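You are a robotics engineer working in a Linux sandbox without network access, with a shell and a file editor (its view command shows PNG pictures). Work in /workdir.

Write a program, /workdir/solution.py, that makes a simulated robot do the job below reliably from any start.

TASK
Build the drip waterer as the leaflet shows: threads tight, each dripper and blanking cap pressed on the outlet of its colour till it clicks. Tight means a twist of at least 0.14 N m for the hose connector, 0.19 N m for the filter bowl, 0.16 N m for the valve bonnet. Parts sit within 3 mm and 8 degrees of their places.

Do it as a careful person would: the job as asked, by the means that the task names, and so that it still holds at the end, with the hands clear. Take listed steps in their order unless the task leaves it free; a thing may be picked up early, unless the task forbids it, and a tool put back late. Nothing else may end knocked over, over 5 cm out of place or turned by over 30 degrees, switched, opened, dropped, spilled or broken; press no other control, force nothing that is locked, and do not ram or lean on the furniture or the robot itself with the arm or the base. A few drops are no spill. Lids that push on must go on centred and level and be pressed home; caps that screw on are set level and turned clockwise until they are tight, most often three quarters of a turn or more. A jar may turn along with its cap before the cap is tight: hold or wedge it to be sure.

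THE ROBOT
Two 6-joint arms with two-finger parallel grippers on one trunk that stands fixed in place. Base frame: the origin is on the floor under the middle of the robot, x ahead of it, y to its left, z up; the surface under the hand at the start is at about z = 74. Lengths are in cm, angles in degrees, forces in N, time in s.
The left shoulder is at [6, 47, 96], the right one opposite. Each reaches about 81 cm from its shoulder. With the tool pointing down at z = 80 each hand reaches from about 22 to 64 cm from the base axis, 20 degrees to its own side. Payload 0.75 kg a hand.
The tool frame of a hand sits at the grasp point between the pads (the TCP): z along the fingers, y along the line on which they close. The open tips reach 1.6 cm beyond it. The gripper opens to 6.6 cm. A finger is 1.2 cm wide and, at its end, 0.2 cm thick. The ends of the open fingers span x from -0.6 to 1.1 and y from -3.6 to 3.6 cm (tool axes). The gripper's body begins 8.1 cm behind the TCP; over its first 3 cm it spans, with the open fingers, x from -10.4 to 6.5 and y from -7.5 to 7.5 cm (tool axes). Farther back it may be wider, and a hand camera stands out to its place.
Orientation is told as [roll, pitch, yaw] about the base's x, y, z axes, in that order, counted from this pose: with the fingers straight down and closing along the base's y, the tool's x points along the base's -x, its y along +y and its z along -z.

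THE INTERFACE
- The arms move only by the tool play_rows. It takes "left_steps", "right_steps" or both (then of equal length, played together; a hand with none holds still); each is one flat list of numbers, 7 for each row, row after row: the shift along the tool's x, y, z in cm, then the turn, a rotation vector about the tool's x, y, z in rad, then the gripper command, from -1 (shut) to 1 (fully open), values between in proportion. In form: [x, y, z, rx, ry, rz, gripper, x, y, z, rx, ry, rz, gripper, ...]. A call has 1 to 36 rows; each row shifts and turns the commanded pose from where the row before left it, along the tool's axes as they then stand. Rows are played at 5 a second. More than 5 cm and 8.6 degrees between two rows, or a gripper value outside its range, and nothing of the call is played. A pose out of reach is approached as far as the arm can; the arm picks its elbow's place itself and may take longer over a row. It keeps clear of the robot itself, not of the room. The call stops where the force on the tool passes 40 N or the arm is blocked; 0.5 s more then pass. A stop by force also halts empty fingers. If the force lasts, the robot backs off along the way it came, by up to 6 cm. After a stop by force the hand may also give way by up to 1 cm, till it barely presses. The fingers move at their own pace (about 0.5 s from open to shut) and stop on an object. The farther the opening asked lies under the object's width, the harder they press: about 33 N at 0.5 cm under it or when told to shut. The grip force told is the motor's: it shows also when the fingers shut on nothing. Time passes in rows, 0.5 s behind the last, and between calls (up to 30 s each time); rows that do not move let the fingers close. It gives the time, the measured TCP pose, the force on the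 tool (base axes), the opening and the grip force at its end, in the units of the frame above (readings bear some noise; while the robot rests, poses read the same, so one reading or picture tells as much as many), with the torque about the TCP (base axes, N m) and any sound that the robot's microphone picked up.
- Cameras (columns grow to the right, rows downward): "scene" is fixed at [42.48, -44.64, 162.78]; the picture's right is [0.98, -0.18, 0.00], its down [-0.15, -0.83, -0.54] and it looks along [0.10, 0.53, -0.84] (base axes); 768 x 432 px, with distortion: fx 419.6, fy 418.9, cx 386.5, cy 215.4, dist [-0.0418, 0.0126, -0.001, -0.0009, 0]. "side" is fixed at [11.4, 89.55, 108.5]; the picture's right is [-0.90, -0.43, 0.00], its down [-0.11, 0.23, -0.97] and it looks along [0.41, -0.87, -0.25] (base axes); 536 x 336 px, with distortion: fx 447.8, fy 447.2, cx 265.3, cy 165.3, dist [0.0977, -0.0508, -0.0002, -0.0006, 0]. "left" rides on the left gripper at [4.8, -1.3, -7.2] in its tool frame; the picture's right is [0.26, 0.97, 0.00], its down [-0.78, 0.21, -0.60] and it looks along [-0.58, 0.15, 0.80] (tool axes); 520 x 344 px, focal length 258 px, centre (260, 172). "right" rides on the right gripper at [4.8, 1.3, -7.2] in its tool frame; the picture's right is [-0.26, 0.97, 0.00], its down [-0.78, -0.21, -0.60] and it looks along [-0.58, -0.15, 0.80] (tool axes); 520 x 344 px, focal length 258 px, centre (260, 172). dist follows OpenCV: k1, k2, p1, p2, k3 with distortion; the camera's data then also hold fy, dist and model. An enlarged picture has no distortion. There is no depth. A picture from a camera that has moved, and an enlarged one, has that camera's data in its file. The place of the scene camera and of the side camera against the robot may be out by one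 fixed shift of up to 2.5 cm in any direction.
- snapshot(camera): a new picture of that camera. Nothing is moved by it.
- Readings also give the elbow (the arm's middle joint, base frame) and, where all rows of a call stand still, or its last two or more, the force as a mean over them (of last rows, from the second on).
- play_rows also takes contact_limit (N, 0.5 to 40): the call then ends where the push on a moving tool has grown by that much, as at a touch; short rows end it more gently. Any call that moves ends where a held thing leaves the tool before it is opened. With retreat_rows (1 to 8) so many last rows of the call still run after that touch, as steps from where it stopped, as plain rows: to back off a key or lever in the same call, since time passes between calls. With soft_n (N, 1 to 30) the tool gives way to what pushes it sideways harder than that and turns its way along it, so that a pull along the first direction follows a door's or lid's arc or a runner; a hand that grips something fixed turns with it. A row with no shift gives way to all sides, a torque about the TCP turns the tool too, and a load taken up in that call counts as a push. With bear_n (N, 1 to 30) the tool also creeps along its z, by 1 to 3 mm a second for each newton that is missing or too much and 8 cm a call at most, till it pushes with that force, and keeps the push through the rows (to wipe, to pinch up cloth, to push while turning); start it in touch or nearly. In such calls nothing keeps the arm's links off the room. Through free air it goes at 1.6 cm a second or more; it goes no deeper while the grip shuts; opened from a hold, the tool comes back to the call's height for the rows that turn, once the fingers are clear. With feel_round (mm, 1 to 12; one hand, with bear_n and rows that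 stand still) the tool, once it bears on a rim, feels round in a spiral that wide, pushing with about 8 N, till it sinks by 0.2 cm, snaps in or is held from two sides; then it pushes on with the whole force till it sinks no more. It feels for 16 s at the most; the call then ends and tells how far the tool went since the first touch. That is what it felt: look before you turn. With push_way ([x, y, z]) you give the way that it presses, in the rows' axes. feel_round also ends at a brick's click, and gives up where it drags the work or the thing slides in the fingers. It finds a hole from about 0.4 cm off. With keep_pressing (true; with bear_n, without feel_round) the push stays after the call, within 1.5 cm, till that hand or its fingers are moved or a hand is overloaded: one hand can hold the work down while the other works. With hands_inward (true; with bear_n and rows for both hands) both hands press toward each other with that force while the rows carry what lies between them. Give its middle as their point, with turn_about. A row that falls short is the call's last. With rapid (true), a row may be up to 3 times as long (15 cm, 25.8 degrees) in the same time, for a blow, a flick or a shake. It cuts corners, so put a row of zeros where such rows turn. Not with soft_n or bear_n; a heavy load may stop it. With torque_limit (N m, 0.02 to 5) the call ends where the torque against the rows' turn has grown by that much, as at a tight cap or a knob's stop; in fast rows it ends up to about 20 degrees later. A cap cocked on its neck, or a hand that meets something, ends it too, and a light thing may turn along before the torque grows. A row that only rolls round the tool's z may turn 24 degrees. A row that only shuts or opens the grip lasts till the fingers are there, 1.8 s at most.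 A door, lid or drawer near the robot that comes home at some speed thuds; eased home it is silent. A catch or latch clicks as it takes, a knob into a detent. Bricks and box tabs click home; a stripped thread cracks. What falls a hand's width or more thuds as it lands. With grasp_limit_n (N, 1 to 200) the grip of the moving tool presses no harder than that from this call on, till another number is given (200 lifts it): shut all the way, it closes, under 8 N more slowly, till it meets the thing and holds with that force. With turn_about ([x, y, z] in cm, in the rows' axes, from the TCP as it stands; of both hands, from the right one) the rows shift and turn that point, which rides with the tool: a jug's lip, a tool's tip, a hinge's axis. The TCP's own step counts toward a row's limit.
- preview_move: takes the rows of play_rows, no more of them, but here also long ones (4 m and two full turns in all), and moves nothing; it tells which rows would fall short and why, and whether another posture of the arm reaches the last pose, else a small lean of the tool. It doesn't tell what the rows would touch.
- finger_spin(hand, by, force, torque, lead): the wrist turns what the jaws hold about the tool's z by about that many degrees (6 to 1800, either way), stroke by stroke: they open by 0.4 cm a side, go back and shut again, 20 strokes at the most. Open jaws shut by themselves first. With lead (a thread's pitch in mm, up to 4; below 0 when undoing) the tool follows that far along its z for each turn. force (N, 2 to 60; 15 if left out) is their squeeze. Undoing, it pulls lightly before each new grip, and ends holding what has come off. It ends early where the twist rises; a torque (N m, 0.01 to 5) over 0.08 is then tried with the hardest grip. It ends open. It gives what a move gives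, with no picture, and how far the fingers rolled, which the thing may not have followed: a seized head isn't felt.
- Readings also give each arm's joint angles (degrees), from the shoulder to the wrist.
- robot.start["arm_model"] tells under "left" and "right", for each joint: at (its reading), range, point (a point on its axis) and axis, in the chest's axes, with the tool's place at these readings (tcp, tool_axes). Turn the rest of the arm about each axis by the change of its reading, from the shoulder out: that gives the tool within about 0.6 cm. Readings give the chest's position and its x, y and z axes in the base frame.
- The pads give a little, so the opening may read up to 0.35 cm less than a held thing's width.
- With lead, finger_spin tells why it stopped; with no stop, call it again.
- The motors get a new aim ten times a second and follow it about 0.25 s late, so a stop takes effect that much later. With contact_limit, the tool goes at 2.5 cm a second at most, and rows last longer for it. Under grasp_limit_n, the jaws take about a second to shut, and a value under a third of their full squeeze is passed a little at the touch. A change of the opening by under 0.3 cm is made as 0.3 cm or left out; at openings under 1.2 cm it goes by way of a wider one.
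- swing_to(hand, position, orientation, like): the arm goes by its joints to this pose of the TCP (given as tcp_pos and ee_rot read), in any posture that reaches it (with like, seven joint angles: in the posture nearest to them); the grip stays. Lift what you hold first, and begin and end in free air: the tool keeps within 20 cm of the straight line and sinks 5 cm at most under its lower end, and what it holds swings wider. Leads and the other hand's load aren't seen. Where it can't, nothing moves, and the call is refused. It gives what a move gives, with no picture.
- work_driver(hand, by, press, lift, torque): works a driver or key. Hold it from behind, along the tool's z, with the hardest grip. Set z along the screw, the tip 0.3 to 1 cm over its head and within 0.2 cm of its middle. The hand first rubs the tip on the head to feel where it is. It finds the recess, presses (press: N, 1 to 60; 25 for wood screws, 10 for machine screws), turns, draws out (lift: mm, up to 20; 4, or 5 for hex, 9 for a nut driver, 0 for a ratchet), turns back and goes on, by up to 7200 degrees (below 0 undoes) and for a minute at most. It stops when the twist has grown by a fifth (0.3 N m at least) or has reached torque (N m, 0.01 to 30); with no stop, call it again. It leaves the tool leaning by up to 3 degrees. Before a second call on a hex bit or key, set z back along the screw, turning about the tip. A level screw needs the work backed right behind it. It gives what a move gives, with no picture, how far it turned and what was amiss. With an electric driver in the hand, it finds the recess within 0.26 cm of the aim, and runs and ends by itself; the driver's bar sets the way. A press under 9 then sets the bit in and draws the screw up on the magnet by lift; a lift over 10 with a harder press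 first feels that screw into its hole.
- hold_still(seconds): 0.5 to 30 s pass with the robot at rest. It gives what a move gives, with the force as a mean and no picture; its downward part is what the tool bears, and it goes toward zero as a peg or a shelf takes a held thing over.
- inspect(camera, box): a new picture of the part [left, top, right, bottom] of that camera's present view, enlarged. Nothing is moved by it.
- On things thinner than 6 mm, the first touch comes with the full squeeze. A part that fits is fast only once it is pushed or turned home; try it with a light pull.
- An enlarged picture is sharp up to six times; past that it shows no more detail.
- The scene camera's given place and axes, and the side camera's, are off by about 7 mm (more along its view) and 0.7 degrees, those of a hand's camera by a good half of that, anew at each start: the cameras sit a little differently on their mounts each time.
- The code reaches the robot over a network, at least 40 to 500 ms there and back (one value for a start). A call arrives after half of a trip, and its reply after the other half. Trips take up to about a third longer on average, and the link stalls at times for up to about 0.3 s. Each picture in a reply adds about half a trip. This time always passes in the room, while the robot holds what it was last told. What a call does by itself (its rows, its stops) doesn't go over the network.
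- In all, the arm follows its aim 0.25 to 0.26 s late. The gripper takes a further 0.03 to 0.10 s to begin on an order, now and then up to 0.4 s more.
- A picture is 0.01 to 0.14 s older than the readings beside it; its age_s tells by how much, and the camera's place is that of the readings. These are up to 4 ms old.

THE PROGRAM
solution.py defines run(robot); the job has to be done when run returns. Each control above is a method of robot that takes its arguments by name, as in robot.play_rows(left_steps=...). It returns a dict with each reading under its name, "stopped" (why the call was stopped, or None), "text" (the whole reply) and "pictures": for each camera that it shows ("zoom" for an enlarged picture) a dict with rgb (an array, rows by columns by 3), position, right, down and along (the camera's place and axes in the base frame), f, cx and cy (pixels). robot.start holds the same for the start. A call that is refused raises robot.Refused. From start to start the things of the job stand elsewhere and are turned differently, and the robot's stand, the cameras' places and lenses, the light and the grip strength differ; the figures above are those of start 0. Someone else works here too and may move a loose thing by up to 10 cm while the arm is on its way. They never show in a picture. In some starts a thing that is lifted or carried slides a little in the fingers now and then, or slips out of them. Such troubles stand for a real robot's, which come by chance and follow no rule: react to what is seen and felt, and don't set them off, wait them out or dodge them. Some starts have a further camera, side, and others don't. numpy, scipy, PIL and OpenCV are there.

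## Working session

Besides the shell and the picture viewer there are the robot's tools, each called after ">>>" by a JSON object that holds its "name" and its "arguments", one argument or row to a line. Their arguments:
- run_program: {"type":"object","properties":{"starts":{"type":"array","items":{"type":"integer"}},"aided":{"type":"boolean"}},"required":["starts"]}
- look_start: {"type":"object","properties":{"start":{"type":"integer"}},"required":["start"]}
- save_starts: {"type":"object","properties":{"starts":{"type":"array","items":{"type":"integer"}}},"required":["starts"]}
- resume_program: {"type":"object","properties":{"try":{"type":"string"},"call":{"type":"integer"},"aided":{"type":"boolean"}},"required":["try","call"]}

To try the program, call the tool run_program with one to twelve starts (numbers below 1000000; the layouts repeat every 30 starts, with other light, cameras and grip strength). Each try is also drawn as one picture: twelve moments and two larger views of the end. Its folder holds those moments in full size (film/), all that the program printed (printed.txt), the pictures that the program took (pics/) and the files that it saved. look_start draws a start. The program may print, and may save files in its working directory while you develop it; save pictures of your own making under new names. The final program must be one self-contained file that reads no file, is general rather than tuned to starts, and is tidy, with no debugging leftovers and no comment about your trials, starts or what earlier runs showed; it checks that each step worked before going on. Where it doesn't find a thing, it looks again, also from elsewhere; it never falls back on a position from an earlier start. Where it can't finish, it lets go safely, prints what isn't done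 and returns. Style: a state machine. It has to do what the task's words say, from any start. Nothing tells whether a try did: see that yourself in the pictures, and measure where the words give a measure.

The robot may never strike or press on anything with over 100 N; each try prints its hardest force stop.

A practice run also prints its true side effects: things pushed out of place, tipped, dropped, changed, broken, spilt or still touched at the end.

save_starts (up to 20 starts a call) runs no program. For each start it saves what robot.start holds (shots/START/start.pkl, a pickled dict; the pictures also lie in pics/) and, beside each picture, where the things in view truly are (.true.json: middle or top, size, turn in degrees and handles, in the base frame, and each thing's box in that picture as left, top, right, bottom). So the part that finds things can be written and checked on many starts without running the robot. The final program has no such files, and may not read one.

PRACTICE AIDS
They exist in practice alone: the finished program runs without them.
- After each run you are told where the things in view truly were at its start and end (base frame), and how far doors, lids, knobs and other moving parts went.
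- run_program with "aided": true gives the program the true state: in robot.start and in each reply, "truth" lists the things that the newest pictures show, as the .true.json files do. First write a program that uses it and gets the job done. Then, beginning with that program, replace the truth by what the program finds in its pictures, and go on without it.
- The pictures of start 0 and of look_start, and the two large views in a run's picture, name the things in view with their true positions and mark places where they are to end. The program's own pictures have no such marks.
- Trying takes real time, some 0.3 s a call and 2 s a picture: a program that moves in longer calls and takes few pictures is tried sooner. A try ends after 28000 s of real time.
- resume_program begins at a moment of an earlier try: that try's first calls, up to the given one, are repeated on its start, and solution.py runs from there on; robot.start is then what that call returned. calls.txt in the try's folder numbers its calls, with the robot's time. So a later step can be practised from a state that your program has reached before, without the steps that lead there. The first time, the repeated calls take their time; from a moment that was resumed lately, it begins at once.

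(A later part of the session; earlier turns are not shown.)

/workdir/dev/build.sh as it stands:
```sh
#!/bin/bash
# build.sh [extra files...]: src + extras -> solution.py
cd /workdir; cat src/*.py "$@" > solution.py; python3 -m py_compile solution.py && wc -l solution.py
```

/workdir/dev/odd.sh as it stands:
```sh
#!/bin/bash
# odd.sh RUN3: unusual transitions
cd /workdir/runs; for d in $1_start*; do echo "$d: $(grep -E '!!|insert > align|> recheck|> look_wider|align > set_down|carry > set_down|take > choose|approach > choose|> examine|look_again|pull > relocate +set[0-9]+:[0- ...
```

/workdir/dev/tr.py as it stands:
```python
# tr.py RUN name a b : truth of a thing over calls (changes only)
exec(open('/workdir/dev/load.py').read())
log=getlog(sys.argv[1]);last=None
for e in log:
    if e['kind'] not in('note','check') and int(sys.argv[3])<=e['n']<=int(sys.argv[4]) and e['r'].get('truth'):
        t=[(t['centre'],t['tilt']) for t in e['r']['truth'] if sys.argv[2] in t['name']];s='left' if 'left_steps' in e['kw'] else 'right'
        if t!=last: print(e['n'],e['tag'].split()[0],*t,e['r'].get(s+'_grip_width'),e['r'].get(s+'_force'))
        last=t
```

>>> {"name": "run_program", "arguments": {
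  "starts": [286,291,292,293,294,295,296,297,298,299,305,307],
  "aided": true
}}

```text
start 286: the program ran to its end; ended at 1718 s after 1116 calls; force stops 0; side effects: none; picture: runs/044_start286/film.png
truly, at the start (base frame, cm): drip manifold middle [52.5, 12.0, 77.5], turned -92.0 degrees; filter screen middle [39.1, 32.2, 76.6], turned -59.0 degrees; valve piston middle [65.4, 34.6, 75.7], turned -55.0 degrees; valve spring middle [56.2, 43.9, 75.0], turned -52.0 degrees; filter bowl middle [43.4, 38.3, 77.1], turned -82.0 degrees; valve bonnet middle [47.7, 50.5, 76.5], turned -122.0 degrees; hose connector middle [57.1, 36.7, 76.1], turned -94.0 degrees; blue dripper middle [50.5, -10.4, 75.5], turned -89.0 degrees; yellow dripper middle [37.5, -7.3, 75.5], turned -118.0 degrees; green dripper middle [40.1, -18.1, 75.5], turned -61.0 degrees; red dripper middle [59.4, -10.7, 75.5], turned -78.0 degrees; blanking cap middle [56.8, -18.1, 74.9], turned -59.0 degrees; blanking cap middle [59.9, -24.8, 74.9], turned -104.0 degrees
truly, at the end (base frame, cm): drip manifold middle [41.6, 10.7, 77.5], turned -83.0 degrees; filter screen middle [40.6, 18.7, 82.4], turned -68.0 degrees; valve piston middle [41.5, 11.9, 81.5], turned -47.0 degrees; valve spring middle [41.5, 11.8, 83.2], turned -93.0 degrees; filter bowl middle [40.6, 18.7, 82.9], turned -105.0 degrees; valve bonnet middle [41.4, 11.9, 82.4], turned -167.0 degrees; hose connector middle [39.8, 25.4, 82.0], turned -136.0 degrees; blue dripper middle [44.8, 6.1, 81.4], turned -71.0 degrees; yellow dripper middle [45.9, -3.1, 81.4], turned -121.0 degrees; green dripper middle [40.2, 0.9, 81.4], turned -47.0 degrees; red dripper middle [40.8, -3.7, 81.4], turned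 -61.0 degrees; blanking cap middle [39.6, 5.4, 80.7], turned -32.0 degrees; blanking cap middle [45.4, 1.5, 80.7], turned -58.0 degrees
left: 0 {'states': 133, 'surveys': 2, 'moves': 1, 'pulls': 1}

start 291: the program ran to its end; ended at 1510 s after 1016 calls; force stops 0; side effects: none; picture: runs/044_start291/film.png
truly, at the start (base frame, cm): drip manifold middle [58.1, 10.0, 77.5], turned -96.0 degrees; filter screen middle [57.0, 41.5, 76.6], turned -105.0 degrees; valve piston middle [67.6, 34.1, 75.7], turned -108.0 degrees; valve spring middle [59.5, 30.8, 75.0], turned -109.0 degrees; filter bowl middle [54.4, 49.4, 77.1], turned -71.0 degrees; valve bonnet middle [76.9, 52.4, 76.5], turned -111.0 degrees; hose connector middle [44.2, 32.3, 76.1], turned -77.0 degrees; blue dripper middle [49.6, -18.3, 75.5], turned -83.0 degrees; yellow dripper middle [57.2, -16.1, 75.5], turned -96.0 degrees; green dripper middle [48.3, -24.9, 75.5], turned -111.0 degrees; red dripper middle [64.4, -23.4, 75.5], turned -101.0 degrees; blanking cap middle [61.6, -17.3, 74.9], turned -116.0 degrees; blanking cap middle [57.7, -23.0, 74.9], turned -65.0 degrees
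truly, at the end (base frame, cm): drip manifold middle [45.9, 8.3, 77.5], turned -87.0 degrees; filter screen middle [45.5, 16.2, 82.4], turned -144.0 degrees; valve piston middle [45.8, 9.5, 81.5], turned -109.0 degrees; valve spring middle [45.9, 9.6, 83.2], turned -66.0 degrees; filter bowl middle [45.5, 16.3, 82.9], turned -107.0 degrees; valve bonnet middle [45.9, 9.5, 82.4], turned 173.0 degrees; hose connector middle [45.1, 23.1, 82.0], turned -121.0 degrees; blue dripper middle [48.8, 3.4, 81.4], turned -84.0 degrees; yellow dripper middle [49.3, -5.7, 81.4], turned -74.0 degrees; green dripper middle [43.9, -1.4, 81.4], turned -89.0 degrees; red dripper middle [44.1, -6.0, 81.4], turned -51.0 degrees; blanking cap middle [49.1, -1.1, 80.7], turned -66.0 degrees; blanking cap middle [43.6, 3.2, 80.7], turned -31.0 degrees
left: 0 {'states': 127, 'surveys': 1, 'pulls': 2, 'lost': 1}

start 292: the program ran to its end; ended at 1480 s after 949 calls; force stops 0; side effects: none; picture: runs/044_start292/film.png
truly, at the start (base frame, cm): drip manifold middle [53.4, 6.4, 77.5], turned -111.0 degrees; filter screen middle [46.7, 30.6, 76.6], turned -92.0 degrees; valve piston middle [59.8, 30.7, 75.7], turned -77.0 degrees; valve spring middle [59.6, 40.8, 75.0], turned -73.0 degrees; filter bowl middle [39.5, 39.8, 77.1], turned -80.0 degrees; valve bonnet middle [59.5, 49.1, 76.5], turned -101.0 degrees; hose connector middle [39.4, 33.6, 76.1], turned -87.0 degrees; blue dripper middle [66.2, -25.7, 75.5], turned -100.0 degrees; yellow dripper middle [48.7, -15.3, 75.5], turned -122.0 degrees; green dripper middle [50.3, -31.5, 75.5], turned -117.0 degrees; red dripper middle [53.4, -21.5, 75.5], turned -88.0 degrees; blanking cap middle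 [62.2, -17.2, 74.9], turned -95.0 degrees; blanking cap middle [61.5, -29.4, 74.9], turned -121.0 degrees
truly, at the end (base frame, cm): drip manifold middle [45.3, 8.1, 77.5], turned -97.0 degrees; filter screen middle [46.3, 15.9, 82.4], turned -105.0 degrees; valve piston middle [45.5, 9.3, 81.5], turned -52.0 degrees; valve spring middle [45.4, 9.2, 83.2], turned -109.0 degrees; filter bowl middle [46.3, 16.0, 82.9], turned -69.0 degrees; valve bonnet middle [45.5, 9.3, 82.4], turned -158.0 degrees; hose connector middle [47.2, 22.8, 82.0], turned -149.0 degrees; blue dripper middle [47.3, 2.8, 81.4], turned -50.0 degrees; yellow dripper middle [46.2, -6.3, 81.4], turned -114.0 degrees; green dripper middle [41.6, -1.1, 81.4], turned -84.0 degrees; red dripper middle [41.0, -5.7, 81.4], turned -67.0 degrees; blanking cap middle [46.7, -1.8, 80.7], turned -53.0 degrees; blanking cap middle [42.2, 3.4, 80.7], turned -63.0 degrees
left: 0 {'states': 122, 'surveys': 1, 'pulls': 1}

start 293: the program ran to its end; ended at 1946 s after 1123 calls; force stops 0; side effects: none; picture: runs/044_start293/film.png
truly, at the start (base frame, cm): drip manifold middle [59.6, 10.1, 77.5], turned -105.0 degrees; filter screen middle [49.9, 39.2, 76.6], turned -76.0 degrees; valve piston middle [56.9, 37.9, 75.7], turned -108.0 degrees; valve spring middle [58.8, 45.4, 75.0], turned -89.0 degrees; filter bowl middle [64.2, 43.4, 77.1], turned -99.0 degrees; valve bonnet middle [54.7, 54.4, 76.5], turned -88.0 degrees; hose connector middle [42.2, 35.9, 76.1], turned -64.0 degrees; blue dripper middle [45.3, -11.2, 75.5], turned -89.0 degrees; yellow dripper middle [37.2, -8.8, 75.5], turned -79.0 degrees; green dripper middle [60.5, -23.6, 75.5], turned -121.0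 degrees; red dripper middle [62.4, -16.6, 75.5], turned -62.0 degrees; blanking cap middle [64.3, -12.0, 74.9], turned -69.0 degrees; blanking cap middle [56.3, -30.2, 74.9], turned -50.0 degrees
truly, at the end (base frame, cm): drip manifold middle [45.9, 7.0, 77.5], turned -83.0 degrees; filter screen middle [44.9, 14.9, 82.4], turned -102.0 degrees; valve piston middle [45.7, 8.2, 81.5], turned -139.0 degrees; filter bowl middle [44.9, 15.0, 82.9], turned -132.0 degrees; valve bonnet middle [45.7, 8.2, 82.4], turned -137.0 degrees; hose connector middle [44.1, 21.7, 82.0], turned -109.0 degrees; blue dripper middle [49.0, 2.4, 81.4], turned -90.0 degrees; yellow dripper middle [50.1, -6.8, 81.4], turned -80.0 degrees; green dripper middle [44.4, -2.8, 81.4], turned -85.0 degrees; red dripper middle [44.9, -7.4, 81.4], turned -27.0 degrees; blanking cap middle [49.6, -2.2, 80.7], turned -84.0 degrees; blanking cap middle [43.9, 1.8, 80.7], turned -9.0 degrees
left: 0 {'states': 136, 'surveys': 2, 'moves': 1, 'pulls': 2}

start 294: the program ran to its end; ended at 1591 s after 1045 calls; force stops 0; side effects: none; picture: runs/044_start294/film.png
truly, at the start (base frame, cm): drip manifold middle [54.7, 12.6, 77.5], turned -115.0 degrees; filter screen middle [44.4, 35.8, 76.6], turned -109.0 degrees; valve piston middle [63.3, 34.5, 75.7], turned -72.0 degrees; valve spring middle [68.4, 34.2, 75.0], turned -106.0 degrees; filter bowl middle [63.9, 42.5, 77.1], turned -104.0 degrees; valve bonnet middle [54.3, 48.4, 76.5], turned -65.0 degrees; hose connector middle [56.5, 35.6, 76.1], turned -72.0 degrees; blue dripper middle [54.9, -19.7, 75.5], turned -79.0 degrees; yellow dripper middle [37.3, -8.5, 75.5], turned -92.0 degrees; green dripper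 middle [47.6, -18.0, 75.5], turned -113.0 degrees; red dripper middle [61.2, -10.7, 75.5], turned -64.0 degrees; blanking cap middle [66.5, -9.5, 74.9], turned -124.0 degrees; blanking cap middle [56.6, -31.7, 74.9], turned -51.0 degrees
truly, at the end (base frame, cm): drip manifold middle [46.4, 10.8, 77.5], turned -111.0 degrees; filter screen middle [49.2, 18.2, 82.4], turned -124.0 degrees; valve piston middle [46.8, 11.8, 81.5], turned -101.0 degrees; filter bowl middle [49.2, 18.3, 82.9], turned -128.0 degrees; valve bonnet middle [46.8, 11.9, 82.4], turned -135.0 degrees; hose connector middle [51.7, 24.6, 82.0], turned -158.0 degrees; blue dripper middle [47.0, 5.2, 81.4], turned -57.0 degrees; yellow dripper middle [43.7, -3.4, 81.4], turned -94.0 degrees; green dripper middle [40.5, 2.8, 81.4], turned -165.0 degrees; red dripper middle [38.8, -1.5, 81.4], turned -44.0 degrees; blanking cap middle [45.3, 0.9, 80.7], turned -62.0 degrees; blanking cap middle [42.1, 7.1, 80.7], turned -11.0 degrees
left: 0 {'states': 132, 'surveys': 3, 'pulls': 1, 'moves': 1}

start 295: the program ran to its end; ended at 1618 s after 1048 calls; force stops 0; side effects: none; picture: runs/044_start295/film.png
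truly, at the start (base frame, cm): drip manifold middle [49.9, 13.1, 77.5], turned -106.0 degrees; filter screen middle [47.3, 39.6, 76.6], turned -94.0 degrees; valve piston middle [63.0, 38.2, 75.7], turned -118.0 degrees; valve spring middle [55.0, 40.2, 75.0], turned -88.0 degrees; filter bowl middle [39.1, 41.6, 77.1], turned -111.0 degrees; valve bonnet middle [52.1, 49.1, 76.5], turned -117.0 degrees; hose connector middle [55.2, 35.4, 76.1], turned -74.0 degrees; blue dripper middle [45.1, -12.9, 75.5], turned -85.0 degrees; yellow dripper middle [39.5, -15.6, 75.5], turned -89.0 degrees; green dripper middle [47.6, -29.9, 75.5], turned -80.0 degrees; red dripper middle [53.7, -25.9, 75.5], turned -102.0 degrees; blanking cap middle [59.2, -14.2, 74.9], turned -97.0 degrees; blanking cap middle [66.9, -21.6, 74.9], turned -88.0 degrees
truly, at the end (base frame, cm): drip manifold middle [43.2, 11.8, 77.5], turned -99.0 degrees; filter screen middle [44.4, 19.7, 82.4], turned -114.0 degrees; valve piston middle [43.3, 12.9, 81.5], turned -141.0 degrees; valve spring middle [43.4, 12.9, 83.2], turned -40.0 degrees; filter bowl middle [44.4, 19.7, 82.9], turned -135.0 degrees; valve bonnet middle [43.4, 13.0, 82.4], turned -173.0 degrees; hose connector middle [45.4, 26.4, 82.0], turned -137.0 degrees; blue dripper middle [45.0, 6.5, 81.4], turned -72.0 degrees; yellow dripper middle [43.7, -2.6, 81.4], turned -83.0 degrees; green dripper middle [39.2, 2.7, 81.4], turned -45.0 degrees; red dripper middle [38.5, -1.9, 81.4], turned -72.0 degrees; blanking cap middle [39.9, 7.2, 80.7], turned -70.0 degrees; blanking cap middle [44.3, 1.9, 80.7], turned -51.0 degrees
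left: 0 {'states': 122, 'surveys': 1, 'pulls': 1}

start 296: the program ran to its end; ended at 1704 s after 1064 calls; force stops 0; side effects: none; picture: runs/044_start296/film.png
truly, at the start (base frame, cm): drip manifold middle [49.4, 15.0, 77.5], turned -86.0 degrees; filter screen middle [55.1, 40.6, 76.6], turned -98.0 degrees; valve piston middle [63.3, 40.8, 75.7], turned -96.0 degrees; valve spring middle [53.4, 50.9, 75.0], turned -125.0 degrees; filter bowl middle [40.2, 54.9, 77.1], turned -57.0 degrees; valve bonnet middle [68.5, 54.6, 76.5], turned -116.0 degrees; hose connector middle [36.2, 27.8, 76.1], turned -130.0 degrees; blue dripper middle [64.0, -14.6, 75.5], turned -129.0 degrees; yellow dripper middle [36.4, -4.5, 75.5], turned -71.0 degrees; green dripper middle [39.8, -14.6, 75.5], turned -73.0 degrees; red dripper middle [48.7, -12.0, 75.5], turned -92.0 degrees; blanking cap middle [56.8, -11.9, 74.9], turned -61.0 degrees; blanking cap middle [51.5, -20.6, 74.9], turned -85.0 degrees
truly, at the end (base frame, cm): drip manifold middle [41.8, 8.7, 77.5], turned -81.0 degrees; filter screen middle [40.5, 16.5, 82.4], turned -128.0 degrees; valve piston middle [41.6, 9.8, 81.5], turned -84.0 degrees; filter bowl middle [40.5, 16.6, 82.9], turned -108.0 degrees; valve bonnet middle [41.6, 9.9, 82.4], turned -163.0 degrees; hose connector middle [39.4, 23.3, 82.0], turned -169.0 degrees; blue dripper middle [45.1, 4.1, 81.4], turned -95.0 degrees; yellow dripper middle [46.6, -4.9, 81.4], turned 20.0 degrees; green dripper middle [40.7, -1.2, 81.4], turned -75.0 degrees; red dripper middle [41.4, -5.8, 81.4], turned -144.0 degrees; blanking cap middle [45.9, -0.4, 80.7], turned -51.0 degrees; blanking cap middle [40.0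, 3.3, 80.7], turned -59.0 degrees
left: 0 {'states': 131, 'surveys': 3, 'moves': 2, 'pulls': 1}

start 297: the program ran to its end; ended at 1889 s after 1090 calls; force stops 0; side effects: none; picture: runs/044_start297/film.png
truly, at the start (base frame, cm): drip manifold middle [54.0, 17.4, 77.5], turned -65.0 degrees; filter screen middle [47.0, 40.7, 76.6], turned -68.0 degrees; valve piston middle [70.4, 29.3, 75.7], turned -90.0 degrees; valve spring middle [54.4, 50.2, 75.0], turned -103.0 degrees; filter bowl middle [45.1, 48.4, 77.1], turned -84.0 degrees; valve bonnet middle [70.5, 59.0, 76.5], turned -125.0 degrees; hose connector middle [62.1, 41.5, 76.1], turned -107.0 degrees; blue dripper middle [66.8, -17.8, 75.5], turned -93.0 degrees; yellow dripper middle [46.5, -5.1, 75.5], turned -100.0 degrees; green dripper middle [44.6, -21.4, 75.5], turned -89.0 degrees; red dripper middle [58.6, -12.7, 75.5], turned -124.0 degrees; blanking cap middle [57.9, -7.6, 74.9], turned -101.0 degrees; blanking cap middle [54.6, -27.2, 74.9], turned -59.0 degrees
truly, at the end (base frame, cm): drip manifold middle [45.3, 6.4, 77.5], turned -56.0 degrees; filter screen middle [40.8, 12.9, 82.4], turned -125.0 degrees; valve piston middle [44.6, 7.4, 81.5], turned -42.0 degrees; valve spring middle [44.6, 7.3, 83.2], turned -157.0 degrees; filter bowl middle [40.8, 13.0, 82.9], turned -138.0 degrees; valve bonnet middle [44.6, 7.3, 82.4], turned 167.0 degrees; hose connector middle [36.9, 18.6, 82.0], turned -148.0 degrees; blue dripper middle [50.2, 3.7, 81.4], turned -68.0 degrees; yellow dripper middle [55.4, -3.9, 81.4], turned -101.0 degrees; green dripper middle [48.5, -3.0, 81.4], turned -76.0 degrees; red dripper middle [51.1, -6.8, 81.4],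 turned -116.0 degrees; blanking cap middle [45.9, 0.8, 80.7], turned -55.0 degrees; blanking cap middle [52.8, -0.1, 80.7], turned -37.0 degrees
left: 0 {'states': 137, 'surveys': 1, 'moves': 2, 'pulls': 3}

start 298: the program ran to its end; ended at 1435 s after 925 calls; force stops 0; side effects: none; picture: runs/044_start298/film.png
truly, at the start (base frame, cm): drip manifold middle [48.8, 7.1, 77.5], turned -100.0 degrees; filter screen middle [51.5, 38.8, 76.6], turned -106.0 degrees; valve piston middle [56.5, 29.1, 75.7], turned -127.0 degrees; valve spring middle [61.3, 34.8, 75.0], turned -66.0 degrees; filter bowl middle [64.1, 41.4, 77.1], turned -102.0 degrees; valve bonnet middle [54.7, 48.7, 76.5], turned -115.0 degrees; hose connector middle [44.6, 30.5, 76.1], turned -96.0 degrees; blue dripper middle [63.8, -16.7, 75.5], turned -92.0 degrees; yellow dripper middle [63.1, -9.6, 75.5], turned -82.0 degrees; green dripper middle [51.7, -28.2, 75.5], turned -70.0 degrees; red dripper middle [52.8, -22.4, 75.5], turned -101.0 degrees; blanking cap middle [53.9, -14.4, 74.9], turned -109.0 degrees; blanking cap middle [59.1, -34.3, 74.9], turned -76.0 degrees
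truly, at the end (base frame, cm): drip manifold middle [45.3, 7.9, 77.5], turned -95.0 degrees; filter screen middle [45.9, 15.9, 82.4], turned -131.0 degrees; valve piston middle [45.3, 9.1, 81.5], turned 174.0 degrees; valve spring middle [45.2, 9.1, 83.2], turned -107.0 degrees; filter bowl middle [45.9, 15.9, 82.9], turned -127.0 degrees; valve bonnet middle [45.4, 9.1, 82.4], turned -179.0 degrees; hose connector middle [46.5, 22.7, 82.0], turned -148.0 degrees; blue dripper middle [47.4, 2.7, 81.4], turned -56.0 degrees; yellow dripper middle [46.7, -6.4, 81.4], turned -42.0 degrees; green dripper middle [41.9, -1.4, 81.4], turned -48.0 degrees; red dripper middle [41.5, -6.0, 81.4], turned -80.0 degrees; blanking cap middle [47.1, -1.8, 80.7], turned -94.0 degrees; blanking cap middle [42.3, 3.2, 80.7], turned -35.0 degrees
left: 0 {'states': 118, 'surveys': 1, 'pulls': 1}

start 299: the program ran to its end; ended at 1348 s after 903 calls; force stops 0; side effects: none; picture: runs/044_start299/film.png
truly, at the start (base frame, cm): drip manifold middle [50.1, 13.5, 77.5], turned -94.0 degrees; filter screen middle [45.6, 44.2, 76.6], turned -103.0 degrees; valve piston middle [61.8, 38.0, 75.7], turned -109.0 degrees; valve spring middle [70.3, 38.3, 75.0], turned -83.0 degrees; filter bowl middle [42.3, 51.9, 77.1], turned -101.0 degrees; valve bonnet middle [72.9, 44.6, 76.5], turned -101.0 degrees; hose connector middle [56.1, 36.2, 76.1], turned -103.0 degrees; blue dripper middle [64.6, -18.4, 75.5], turned -128.0 degrees; yellow dripper middle [43.2, -10.6, 75.5], turned -115.0 degrees; green dripper middle [52.9, -29.8, 75.5], turned -77.0 degrees; red dripper middle [48.7, -22.6, 75.5], turned -78.0 degrees; blanking cap middle [59.8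, -17.8, 74.9], turned -94.0 degrees; blanking cap middle [70.0, -19.0, 74.9], turned -128.0 degrees
truly, at the end (base frame, cm): drip manifold middle [43.1, 11.2, 77.5], turned -91.0 degrees; filter screen middle [43.2, 19.2, 82.4], turned -144.0 degrees; valve piston middle [43.2, 12.4, 81.5], turned -113.0 degrees; valve spring middle [43.2, 12.4, 83.2], turned -117.0 degrees; filter bowl middle [43.2, 19.2, 82.9], turned -138.0 degrees; valve bonnet middle [43.1, 12.4, 82.4], turned -169.0 degrees; hose connector middle [43.3, 26.0, 82.0], turned -156.0 degrees; blue dripper middle [45.7, 6.2, 81.4], turned -90.0 degrees; yellow dripper middle [45.6, -3.0, 81.4], turned -119.0 degrees; green dripper middle [40.4, 1.7, 81.4], turned -44.0 degrees; red dripper middle [40.4, -2.9, 81.4], turned -54.0 degrees; blanking cap middle [40.5, 6.3, 80.7], turned -49.0 degrees; blanking cap middle [45.6, 1.6, 80.7], turned -60.0 degrees
left: 0 {'states': 115, 'surveys': 1, 'pulls': 1}

start 305: the program ran to its end; ended at 2088 s after 1098 calls; force stops 0; side effects: none; picture: runs/044_start305/film.png
truly, at the start (base frame, cm): drip manifold middle [55.1, 17.4, 77.5], turned -101.0 degrees; filter screen middle [49.0, 54.0, 76.6], turned -68.0 degrees; valve piston middle [55.4, 45.4, 75.7], turned -60.0 degrees; valve spring middle [55.8, 39.5, 75.0], turned -98.0 degrees; filter bowl middle [52.1, 63.6, 77.1], turned -115.0 degrees; valve bonnet middle [60.9, 60.9, 76.5], turned -122.0 degrees; hose connector middle [45.2, 46.5, 76.1], turned -122.0 degrees; blue dripper middle [64.7, -4.9, 75.5], turned -109.0 degrees; yellow dripper middle [38.6, 0.7, 75.5], turned -102.0 degrees; green dripper middle [62.4, -23.6, 75.5], turned -63.0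 degrees; red dripper middle [36.7, -6.0, 75.5], turned -91.0 degrees; blanking cap middle [49.8, -3.7, 74.9], turned -76.0 degrees; blanking cap middle [55.6, -20.7, 74.9], turned -110.0 degrees
truly, at the end (base frame, cm): drip manifold middle [45.4, 8.5, 77.5], turned -90.0 degrees; filter screen middle [45.4, 16.5, 82.4], turned -112.0 degrees; valve piston middle [45.4, 9.7, 81.5], turned -113.0 degrees; valve spring middle [45.4, 9.7, 83.2], turned -130.0 degrees; filter bowl middle [45.5, 16.5, 82.9], turned -164.0 degrees; valve bonnet middle [45.4, 9.7, 82.4], turned 97.0 degrees; hose connector middle [45.5, 23.3, 82.0], turned 179.0 degrees; blue dripper middle [48.0, 3.5, 81.4], turned -84.0 degrees; yellow dripper middle [47.9, -5.7, 81.4], turned -115.0 degrees; green dripper middle [42.8, -1.1, 81.4], turned -15.0 degrees; red dripper middle [42.7, -5.7, 81.4], turned -47.0 degrees; blanking cap middle [48.0, -1.1, 80.7], turned -74.0 degrees; blanking cap middle [42.8, 3.5, 80.7], turned -85.0 degrees
left: 0 {'states': 134, 'surveys': 1, 'moves': 3, 'pulls': 2}

start 307: the program ran to its end; ended at 1607 s after 1025 calls; force stops 0; side effects: none; picture: runs/044_start307/film.png
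truly, at the start (base frame, cm): drip manifold middle [59.4, 11.0, 77.5], turned -85.0 degrees; filter screen middle [47.9, 38.2, 76.6], turned -81.0 degrees; valve piston middle [69.2, 33.4, 75.7], turned -81.0 degrees; valve spring middle [62.6, 41.4, 75.0], turned -111.0 degrees; filter bowl middle [38.8, 49.5, 77.1], turned -53.0 degrees; valve bonnet middle [46.2, 53.9, 76.5], turned -65.0 degrees; hose connector middle [57.8, 32.7, 76.1], turned -87.0 degrees; blue dripper middle [71.7, -16.4, 75.5], turned -59.0 degrees; yellow dripper middle [41.4, -8.7, 75.5], turned -74.0 degrees; green dripper middle [61.8, -26.9, 75.5], turned -92.0 degrees; red dripper middle [62.3, -20.0, 75.5], turned -111.0 degrees; blanking cap middle [49.5, -14.1, 74.9], turned -74.0 degrees; blanking cap middle [52.7, -23.4, 74.9], turned -122.0 degrees
truly, at the end (base frame, cm): drip manifold middle [44.4, 6.1, 77.5], turned -73.0 degrees; filter screen middle [42.0, 13.7, 82.4], turned -115.0 degrees; valve piston middle [44.1, 7.2, 81.5], turned -62.0 degrees; valve spring middle [44.1, 7.2, 83.2], turned -152.0 degrees; filter bowl middle [42.0, 13.7, 82.9], turned -96.0 degrees; valve bonnet middle [44.0, 7.2, 82.4], turned -116.0 degrees; hose connector middle [40.0, 20.2, 82.0], turned -133.0 degrees; blue dripper middle [48.4, 2.1, 81.4], turned -73.0 degrees; yellow dripper middle [51.1, -6.7, 81.4], turned -76.0 degrees; green dripper middle [44.8, -3.9, 81.4], turned -43.0 degrees; red dripper middle [46.1, -8.2, 81.4], turned -67.0 degrees; blanking cap middle [49.7, -2.3, 80.7], turned -106.0 degrees; blanking cap middle [43.4, 0.5, 80.7], turned -98.0 degrees
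left: 0 {'states': 130, 'surveys': 1, 'moves': 2, 'pulls': 2}
```

```bash
cd /workdir; ls runs | tail -2; dev/odd.sh 044; for s in 293 294 296; do echo $s $(grep -n "screw >" runs/044_start$s/trace.txt | awk '{print $3}' | tr '\n' ' '); python3 dev/tr.py 044_start$s "valve spring" 0 2000 | grep "\[.*\], " | grep "(" | tail -2 | cut -c1-100; done; python3 tmp/hp.py 044 | head -8; cat runs/044_start*/trace.txt | grep -o "aimS\?[0-9.]*" | sort | uniq -c | tr '\n' ' '; cat runs/044_start*/trace.txt | grep -o "set[0-9]*:[0-9.]*" | sed 's/set//' | awk -F: '{n[$1]++; if($2>0.2) b=b" "$0} END{for(k in n) printf "%s:%d ",k,n[k]; print "\n"b}'
```

```text
044_start305
044_start307
044_start286: 169:approach>choose 173:choose>examine 240:insert>align 261:insert>align 287:insert>align 769:insert>align 
044_start291: 392:align>look_wider 
044_start292: 282:insert>align 350:insert>align 493:insert>align 604:check>recheck 
044_start293: 224:insert>align 370:insert>align 460:insert>align 728:approach>choose 732:choose>examine 
044_start294: 351:approach>choose 502:insert>align 629:check>recheck 708:approach>choose 715:choose>examine 
044_start295: 379:insert>align 584:check>recheck 904:insert>align 995:insert>align 
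044_start296: 110:approach>choose 114:choose>examine 192:choose>examine 864:choose>examine 
044_start297: 383:insert>align 597:insert>align 
044_start298: 272:insert>align 576:check>recheck 
044_start299: 
044_start305: 384:insert>align 
044_start307: 209:insert>align 
293 323 screw screw
642 screw ([45.5, 8.2, 83.2], 0) 3.13 [4.2, -1.9, -1.8]
654 screw ([45.6, 8.2, 83.2], 0) 3.15 [3.5, -3.8, 0.5]
294 240 448 627
567 screw ([46.8, 11.9, 83.2], 0) 3.19 [5.5, -3.2, -0.8]
581 screw ([46.9, 11.9, 83.2], 0) 3.16 [-7.0, 3.4, 4.8]
296 341 528 screw
612 screw ([41.6, 9.7, 83.2], 0) 3.19 [1.5, -2.2, 3.0]
636 screw ([41.6, 9.8, 83.2], 0) 3.19 [-2.4, 0.3, 1.0]
dripper 56 x 0.06 0.09 [-0.17  0.22] z 0.09 0.11 seen x -0.04 0.09 [-0.28  0.22] diff sd 0.05
screen 12 x -0.0 0.11 [-0.18  0.18] z 0.07 0.07 seen x -0.07 0.09 [-0.22  0.06] diff sd 0.04
bowl 12 x 0.07 0.08 [-0.15  0.2 ] z 0.16 0.11 seen x 0.03 0.08 [-0.16  0.14] diff sd 0.03
piston 12 x 0.02 0.09 [-0.13  0.17] z 0.08 0.07 seen x 0.06 0.09 [-0.12  0.18] diff sd 0.03
spring 12 x 0.01 0.07 [-0.1   0.11] z 0.06 0.07 seen x 0.1 0.13 [-0.14  0.35] diff sd 0.08
bonnet 13 x 0.08 0.1 [-0.13  0.27] z 0.12 0.09 seen x 0.09 0.11 [-0.1   0.31] diff sd 0.08
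connector 12 x 0.08 0.09 [-0.08  0.19] z 0.08 0.09 seen x 0.05 0.13 [-0.22  0.2 ] diff sd 0.07
cap 27 x 0.04 0.09 [-0.22  0.2 ] z 0.08 0.1 seen x -0.03 0.1 [-0.23  0.14] diff sd 0.05
      5 aim0.3      13 aim0.4      11 aim0.5       2 aim0.6       2 aim0.7       3 aim0.8       1 aim0.9 1:55 2:230 3:170 4:89 5:34 6:11 7:1 
 1:0.25 5:0.25 1:0.26
```

```bash
cd /workdir/runs; F='s/ s0\.[0-9]*//g'; for x in "286 225 310" "296 185 200" "296 858 870" "294 345 362" "295 580 590" "292 600 610"; do set -- $x; echo "== $1"; awk -v a=$2 -v b=$3 '$2>=a && $2<=b' 044_start$1/trace.txt | sed "$F" | cut -c1-200; done
```

```text
== 286
 347 233 align > insert foot [ 0.06 -0.05  1.74] inhand [-0.09  0.09  0.11] [ 0.2 -0.5] F [-3.  3.  2.] m48/66 set3:0.04 m43/60 set3:0.05 m43/58
 354 240 insert > align foot [ 0.03 -0.12  2.23] inhand [-0.08  0.1   0.1 ] [ 0.2 -0.6] F [-0. -0. -6.] m43/50
 373 252 align > insert foot [-0.03 -0.19  2.04] inhand [-0.08  0.11  0.1 ] [ 0.2 -0.6] F [ 2. -1.  3.] m48/67 set4:0.10 m47/62 set2:0.06 m45/61
 391 261 insert > align foot [-0.11 -0.28  2.15] inhand [-0.22  0.09  0.14] [ 3.6 -0. ] F [-2.  1. -5.] comb5 [-0.16 -0.1   2.04]>[-0.01 -0.08  1.11] m45/54
 414 276 align > insert foot [-0.06 -0.24  1.96] inhand [-0.22  0.09  0.15] [ 3.6 -0.1] F [ 1. -1.  3.] m46/63 set3:0.04 m40/60 set2:0.03 m41/57 set2:0.02 m39/61
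 436 287 insert > align foot [ 0.02 -0.03  2.56] inhand [-0.29  0.09  0.2 ] [5.5 0. ] F [-2.  1. -6.] comb6 [-0.22 -0.12  1.96]>[ 0.07 -0.01  1.01] m37/42
 476 310 align > insert foot [-0.09 -0.14  1.93] inhand [-0.35  0.09  0.21] [6.8 0. ] F [1. 1. 2.] m47/60 set3:0.06 m36/57 set2:0.08 m37/57 set2:0.04 m36/57 set3:0.07 m37/57 set3:0.08
== 296
 309 192 survey > choose  / / / / / +yellow@36,-4:1.74 /
 309 192 choose > examine 
== 296
1387 864 set_down > choose  set2:0.04
1387 864 choose > examine 
== 294
 503 346 check > tick_off  m106/125 seen [-0.01  0.04 -0.  ]
 503 346 choose > approach valve bonnet -> seat tilt 0 az 0 at [53.64 49.1 ]
 510 351 approach > choose  -bonnet@53,49:1.71 /
 510 351 choose > survey 
 513 354 survey > choose  +bonnet@53,49:1.85 /
 513 354 choose > approach valve bonnet -> seat tilt 0 az 0 at [53.59 49.07]
 523 362 approach > take  /
== 295
 888 582 screw > check  set3:0.05 |0.07 |0.04 |0.02 |0.07 |0.01 |0.01 |0.08 |0.01 |0.06 |0.11 |0.09 |-0.01 |0.08 |0.04 |-0.02! 0.28 0.29 0.30 |-0.26! 0.32 0.35
 889 584 check > recheck  m13/21 seen [-0.07 -0.53  0.16]
== 292
 945 602 screw > check  set2:0.04 |0.06 |0.00 |0.04 |0.08 |0.04 |0.04 |0.05 |0.02 |0.09 |0.04 |0.02 |0.06 |0.09 |0.05 |-0.22! 0.26 0.34 0.47
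 946 604 check > recheck  m13/17 seen [-0.02 -0.5   0.12]
```

```bash
cd /workdir; awk '$2>=305 && $2<=335' runs/044_start286/trace.txt | sed 's/ s0\.[0-9]*//g' | cut -c1-250; python3 dev/tr.py 044_start286 "screen" 231 325 | awk '{print $1,$2,$3,$4,$5,$6,$8,$9,$10}' | cut -c1-80 | head -48; python3 dev/tr.py 044_start286 "manifold" 225 325 | cut -c1-60
```

```text
 476 310 align > insert foot [-0.09 -0.14  1.93] inhand [-0.35  0.09  0.21] [6.8 0. ] F [1. 1. 2.] m47/60 set3:0.06 m36/57 set2:0.08 m37/57 set2:0.04 m36/57 set3:0.07 m37/57 set3:0.08
 499 324 insert > check  comb5 [-0.17 -0.03  1.93]>[-0.05  0.14  0.79] m34/37
 500 326 check > tick_off  m55/65 seen [-0.01 -0.12 -0.01]
 500 326 choose > approach filter bowl -> seat tilt 0 az 0 at [43.84 38.65]
 511 335 approach > take  /
231 align ([42.1, 18.1, 84.2], 0) [-3.5, 2.3, 0.8]
232 align ([42.0, 18.1, 84.1], 0) [-3.2, 3.1, 1.9]
235 insert ([42.0, 18.1, 84.0], 0) [2.7, -1.0, 3.3]
236 insert ([42.0, 18.0, 83.9], 0) [2.2, -0.9, 3.5]
237 insert ([42.0, 18.0, 83.8], 0) [1.6, -1.2, 3.0]
238 insert ([42.0, 18.0, 83.7], 0) [2.8, -1.4, 3.0]
240 insert ([41.9, 18.0, 84.6], 1) [-0.4, -0.4, -5.8]
241 align ([42.0, 18.0, 84.7], 0) [1.0, 0.7, -5.3]
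243 align ([41.8, 18.2, 84.0], 0) [-1.3, 0.7, 2.4]
244 align ([42.0, 18.2, 84.4], 0) [2.5, -1.5, 4.2]
245 align ([41.7, 18.2, 84.2], 0) [-0.6, 0.9, 2.1]
246 align ([41.9, 18.1, 84.2], 0) [0.9, -1.0, 2.5]
249 align ([41.8, 18.2, 84.0], 0) [-1.2, 0.5, 2.5]
250 align ([41.9, 18.2, 84.5], 1) [2.9, -1.4, 3.9]
251 align ([41.9, 18.2, 84.4], 0) [1.5, -1.1, 2.7]
253 insert ([41.7, 18.3, 83.6], 1) [-2.9, 2.7, 10.2]
255 insert ([41.7, 18.2, 83.6], 2) [-6.4, 6.5, 10.4]
256 insert ([41.8, 18.2, 83.6], 2) [-4.2, 3.8, 13.7]
257 insert ([41.9, 18.1, 83.6], 3) [0.7, 0.0, 13.1]
258 insert ([41.9, 18.0, 83.5], 4) [-0.4, 0.1, 13.1]
260 insert ([42.0, 18.0, 83.5], 4) None  
261 insert ([41.9, 18.1, 84.6], 4) [-1.7, 1.4, -5.1]
262 align ([41.9, 18.1, 84.7], 3) [0.9, -0.4, -5.7]
264 align ([41.8, 18.3, 84.2], 0) [2.6, -0.2, 4.2]
265 align ([41.7, 18.2, 84.2], 0) [1.2, -0.8, 3.6]
266 align ([41.8, 18.2, 84.3], 0) [0.0, 0.3, 1.9]
269 align ([41.7, 18.3, 84.1], 0) [0.3, -0.8, 2.6]
270 align ([41.8, 18.2, 84.4], 0) [1.6, -2.1, 2.6]
271 align ([41.8, 18.2, 84.3], 0) [1.7, -0.6, 3.9]
273 align ([41.8, 18.3, 84.0], 0) [-2.4, 2.6, 1.8]
274 align ([41.8, 18.2, 84.4], 0) [2.1, -1.3, 3.8]
275 align ([41.8, 18.2, 84.3], 0) [0.9, -1.4, 3.4]
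277 insert ([41.6, 18.3, 83.6], 1) [-2.0, 2.4, 10.7]
278 insert ([41.7, 18.3, 83.6], 2) [0.1, 0.6, 12.6]
279 insert ([41.7, 18.2, 83.6], 2) [2.9, -1.3, 15.2]
280 insert ([41.8, 18.2, 83.6], 2) [-0.5, -0.3, 13.5]
281 insert ([41.8, 18.1, 83.6], 2) [-0.3, 0.9, 15.0]
282 insert ([41.9, 18.0, 83.6], 3) [2.3, -1.2, 13.8]
283 insert ([42.1, 18.1, 83.4], 3) [1.5, 0.5, 6.8]
286 insert ([42.0, 18.1, 84.3], 4) [-1.8, 1.7, -5.2]
287 insert ([42.0, 18.0, 84.9], 4) [-1.8, 1.4, -5.5]
288 align ([42.1, 18.0, 85.0], 3) [-0.7, -0.2, -5.6]
289 align ([42.1, 17.9, 85.0], 3) None  
290 align ([41.8, 18.3, 84.1], 1) [1.9, -0.5, 3.8]
291 align ([41.7, 18.3, 84.3], 1) [-0.3, 0.6, 1.4]
292 align ([41.8, 18.2, 84.2], 1) [-0.2, 1.6, 1.1]
293 align ([41.8, 18.2, 84.1], 1) [-1.4, 1.4, 2.1]
295 align ([41.7, 18.3, 84.0], 1) [2.5, -0.6, 4.1]
225 align ([42.6, 10.2, 77.5], 0) 2.62 [1.9, -1.1, 3.8]
```

```bash
cd /workdir; rm -rf src_v44; cp -r src src_v44; dev/build.sh; grep -n -i -E "truth|pickle|open\(|debug|trial|practice|print\(|import " solution.py | cut -c1-130; awk 'length>120' solution.py | wc -l; ls runs | sed 's/.*start//' | sort -n -u | awk '$1>=300' | tr '\n' ' '
```

```text
2349 solution.py
9:import collections
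10:import contextlib
11:import copy
12:import functools
13:import itertools
15:import cv2
16:import numpy as np
17:from scipy.optimize import lsq_linear
18:from scipy.spatial import ConvexHull, QhullError
19:from scipy.spatial.transform import Rotation
2284:            print("Not done: the %s is on its seat, but not fast." % self.step.kind.name)
2291:    def reopen(self):
2339:        print("Not finished: %s. Not done: %s." % (
0
305 307 
```

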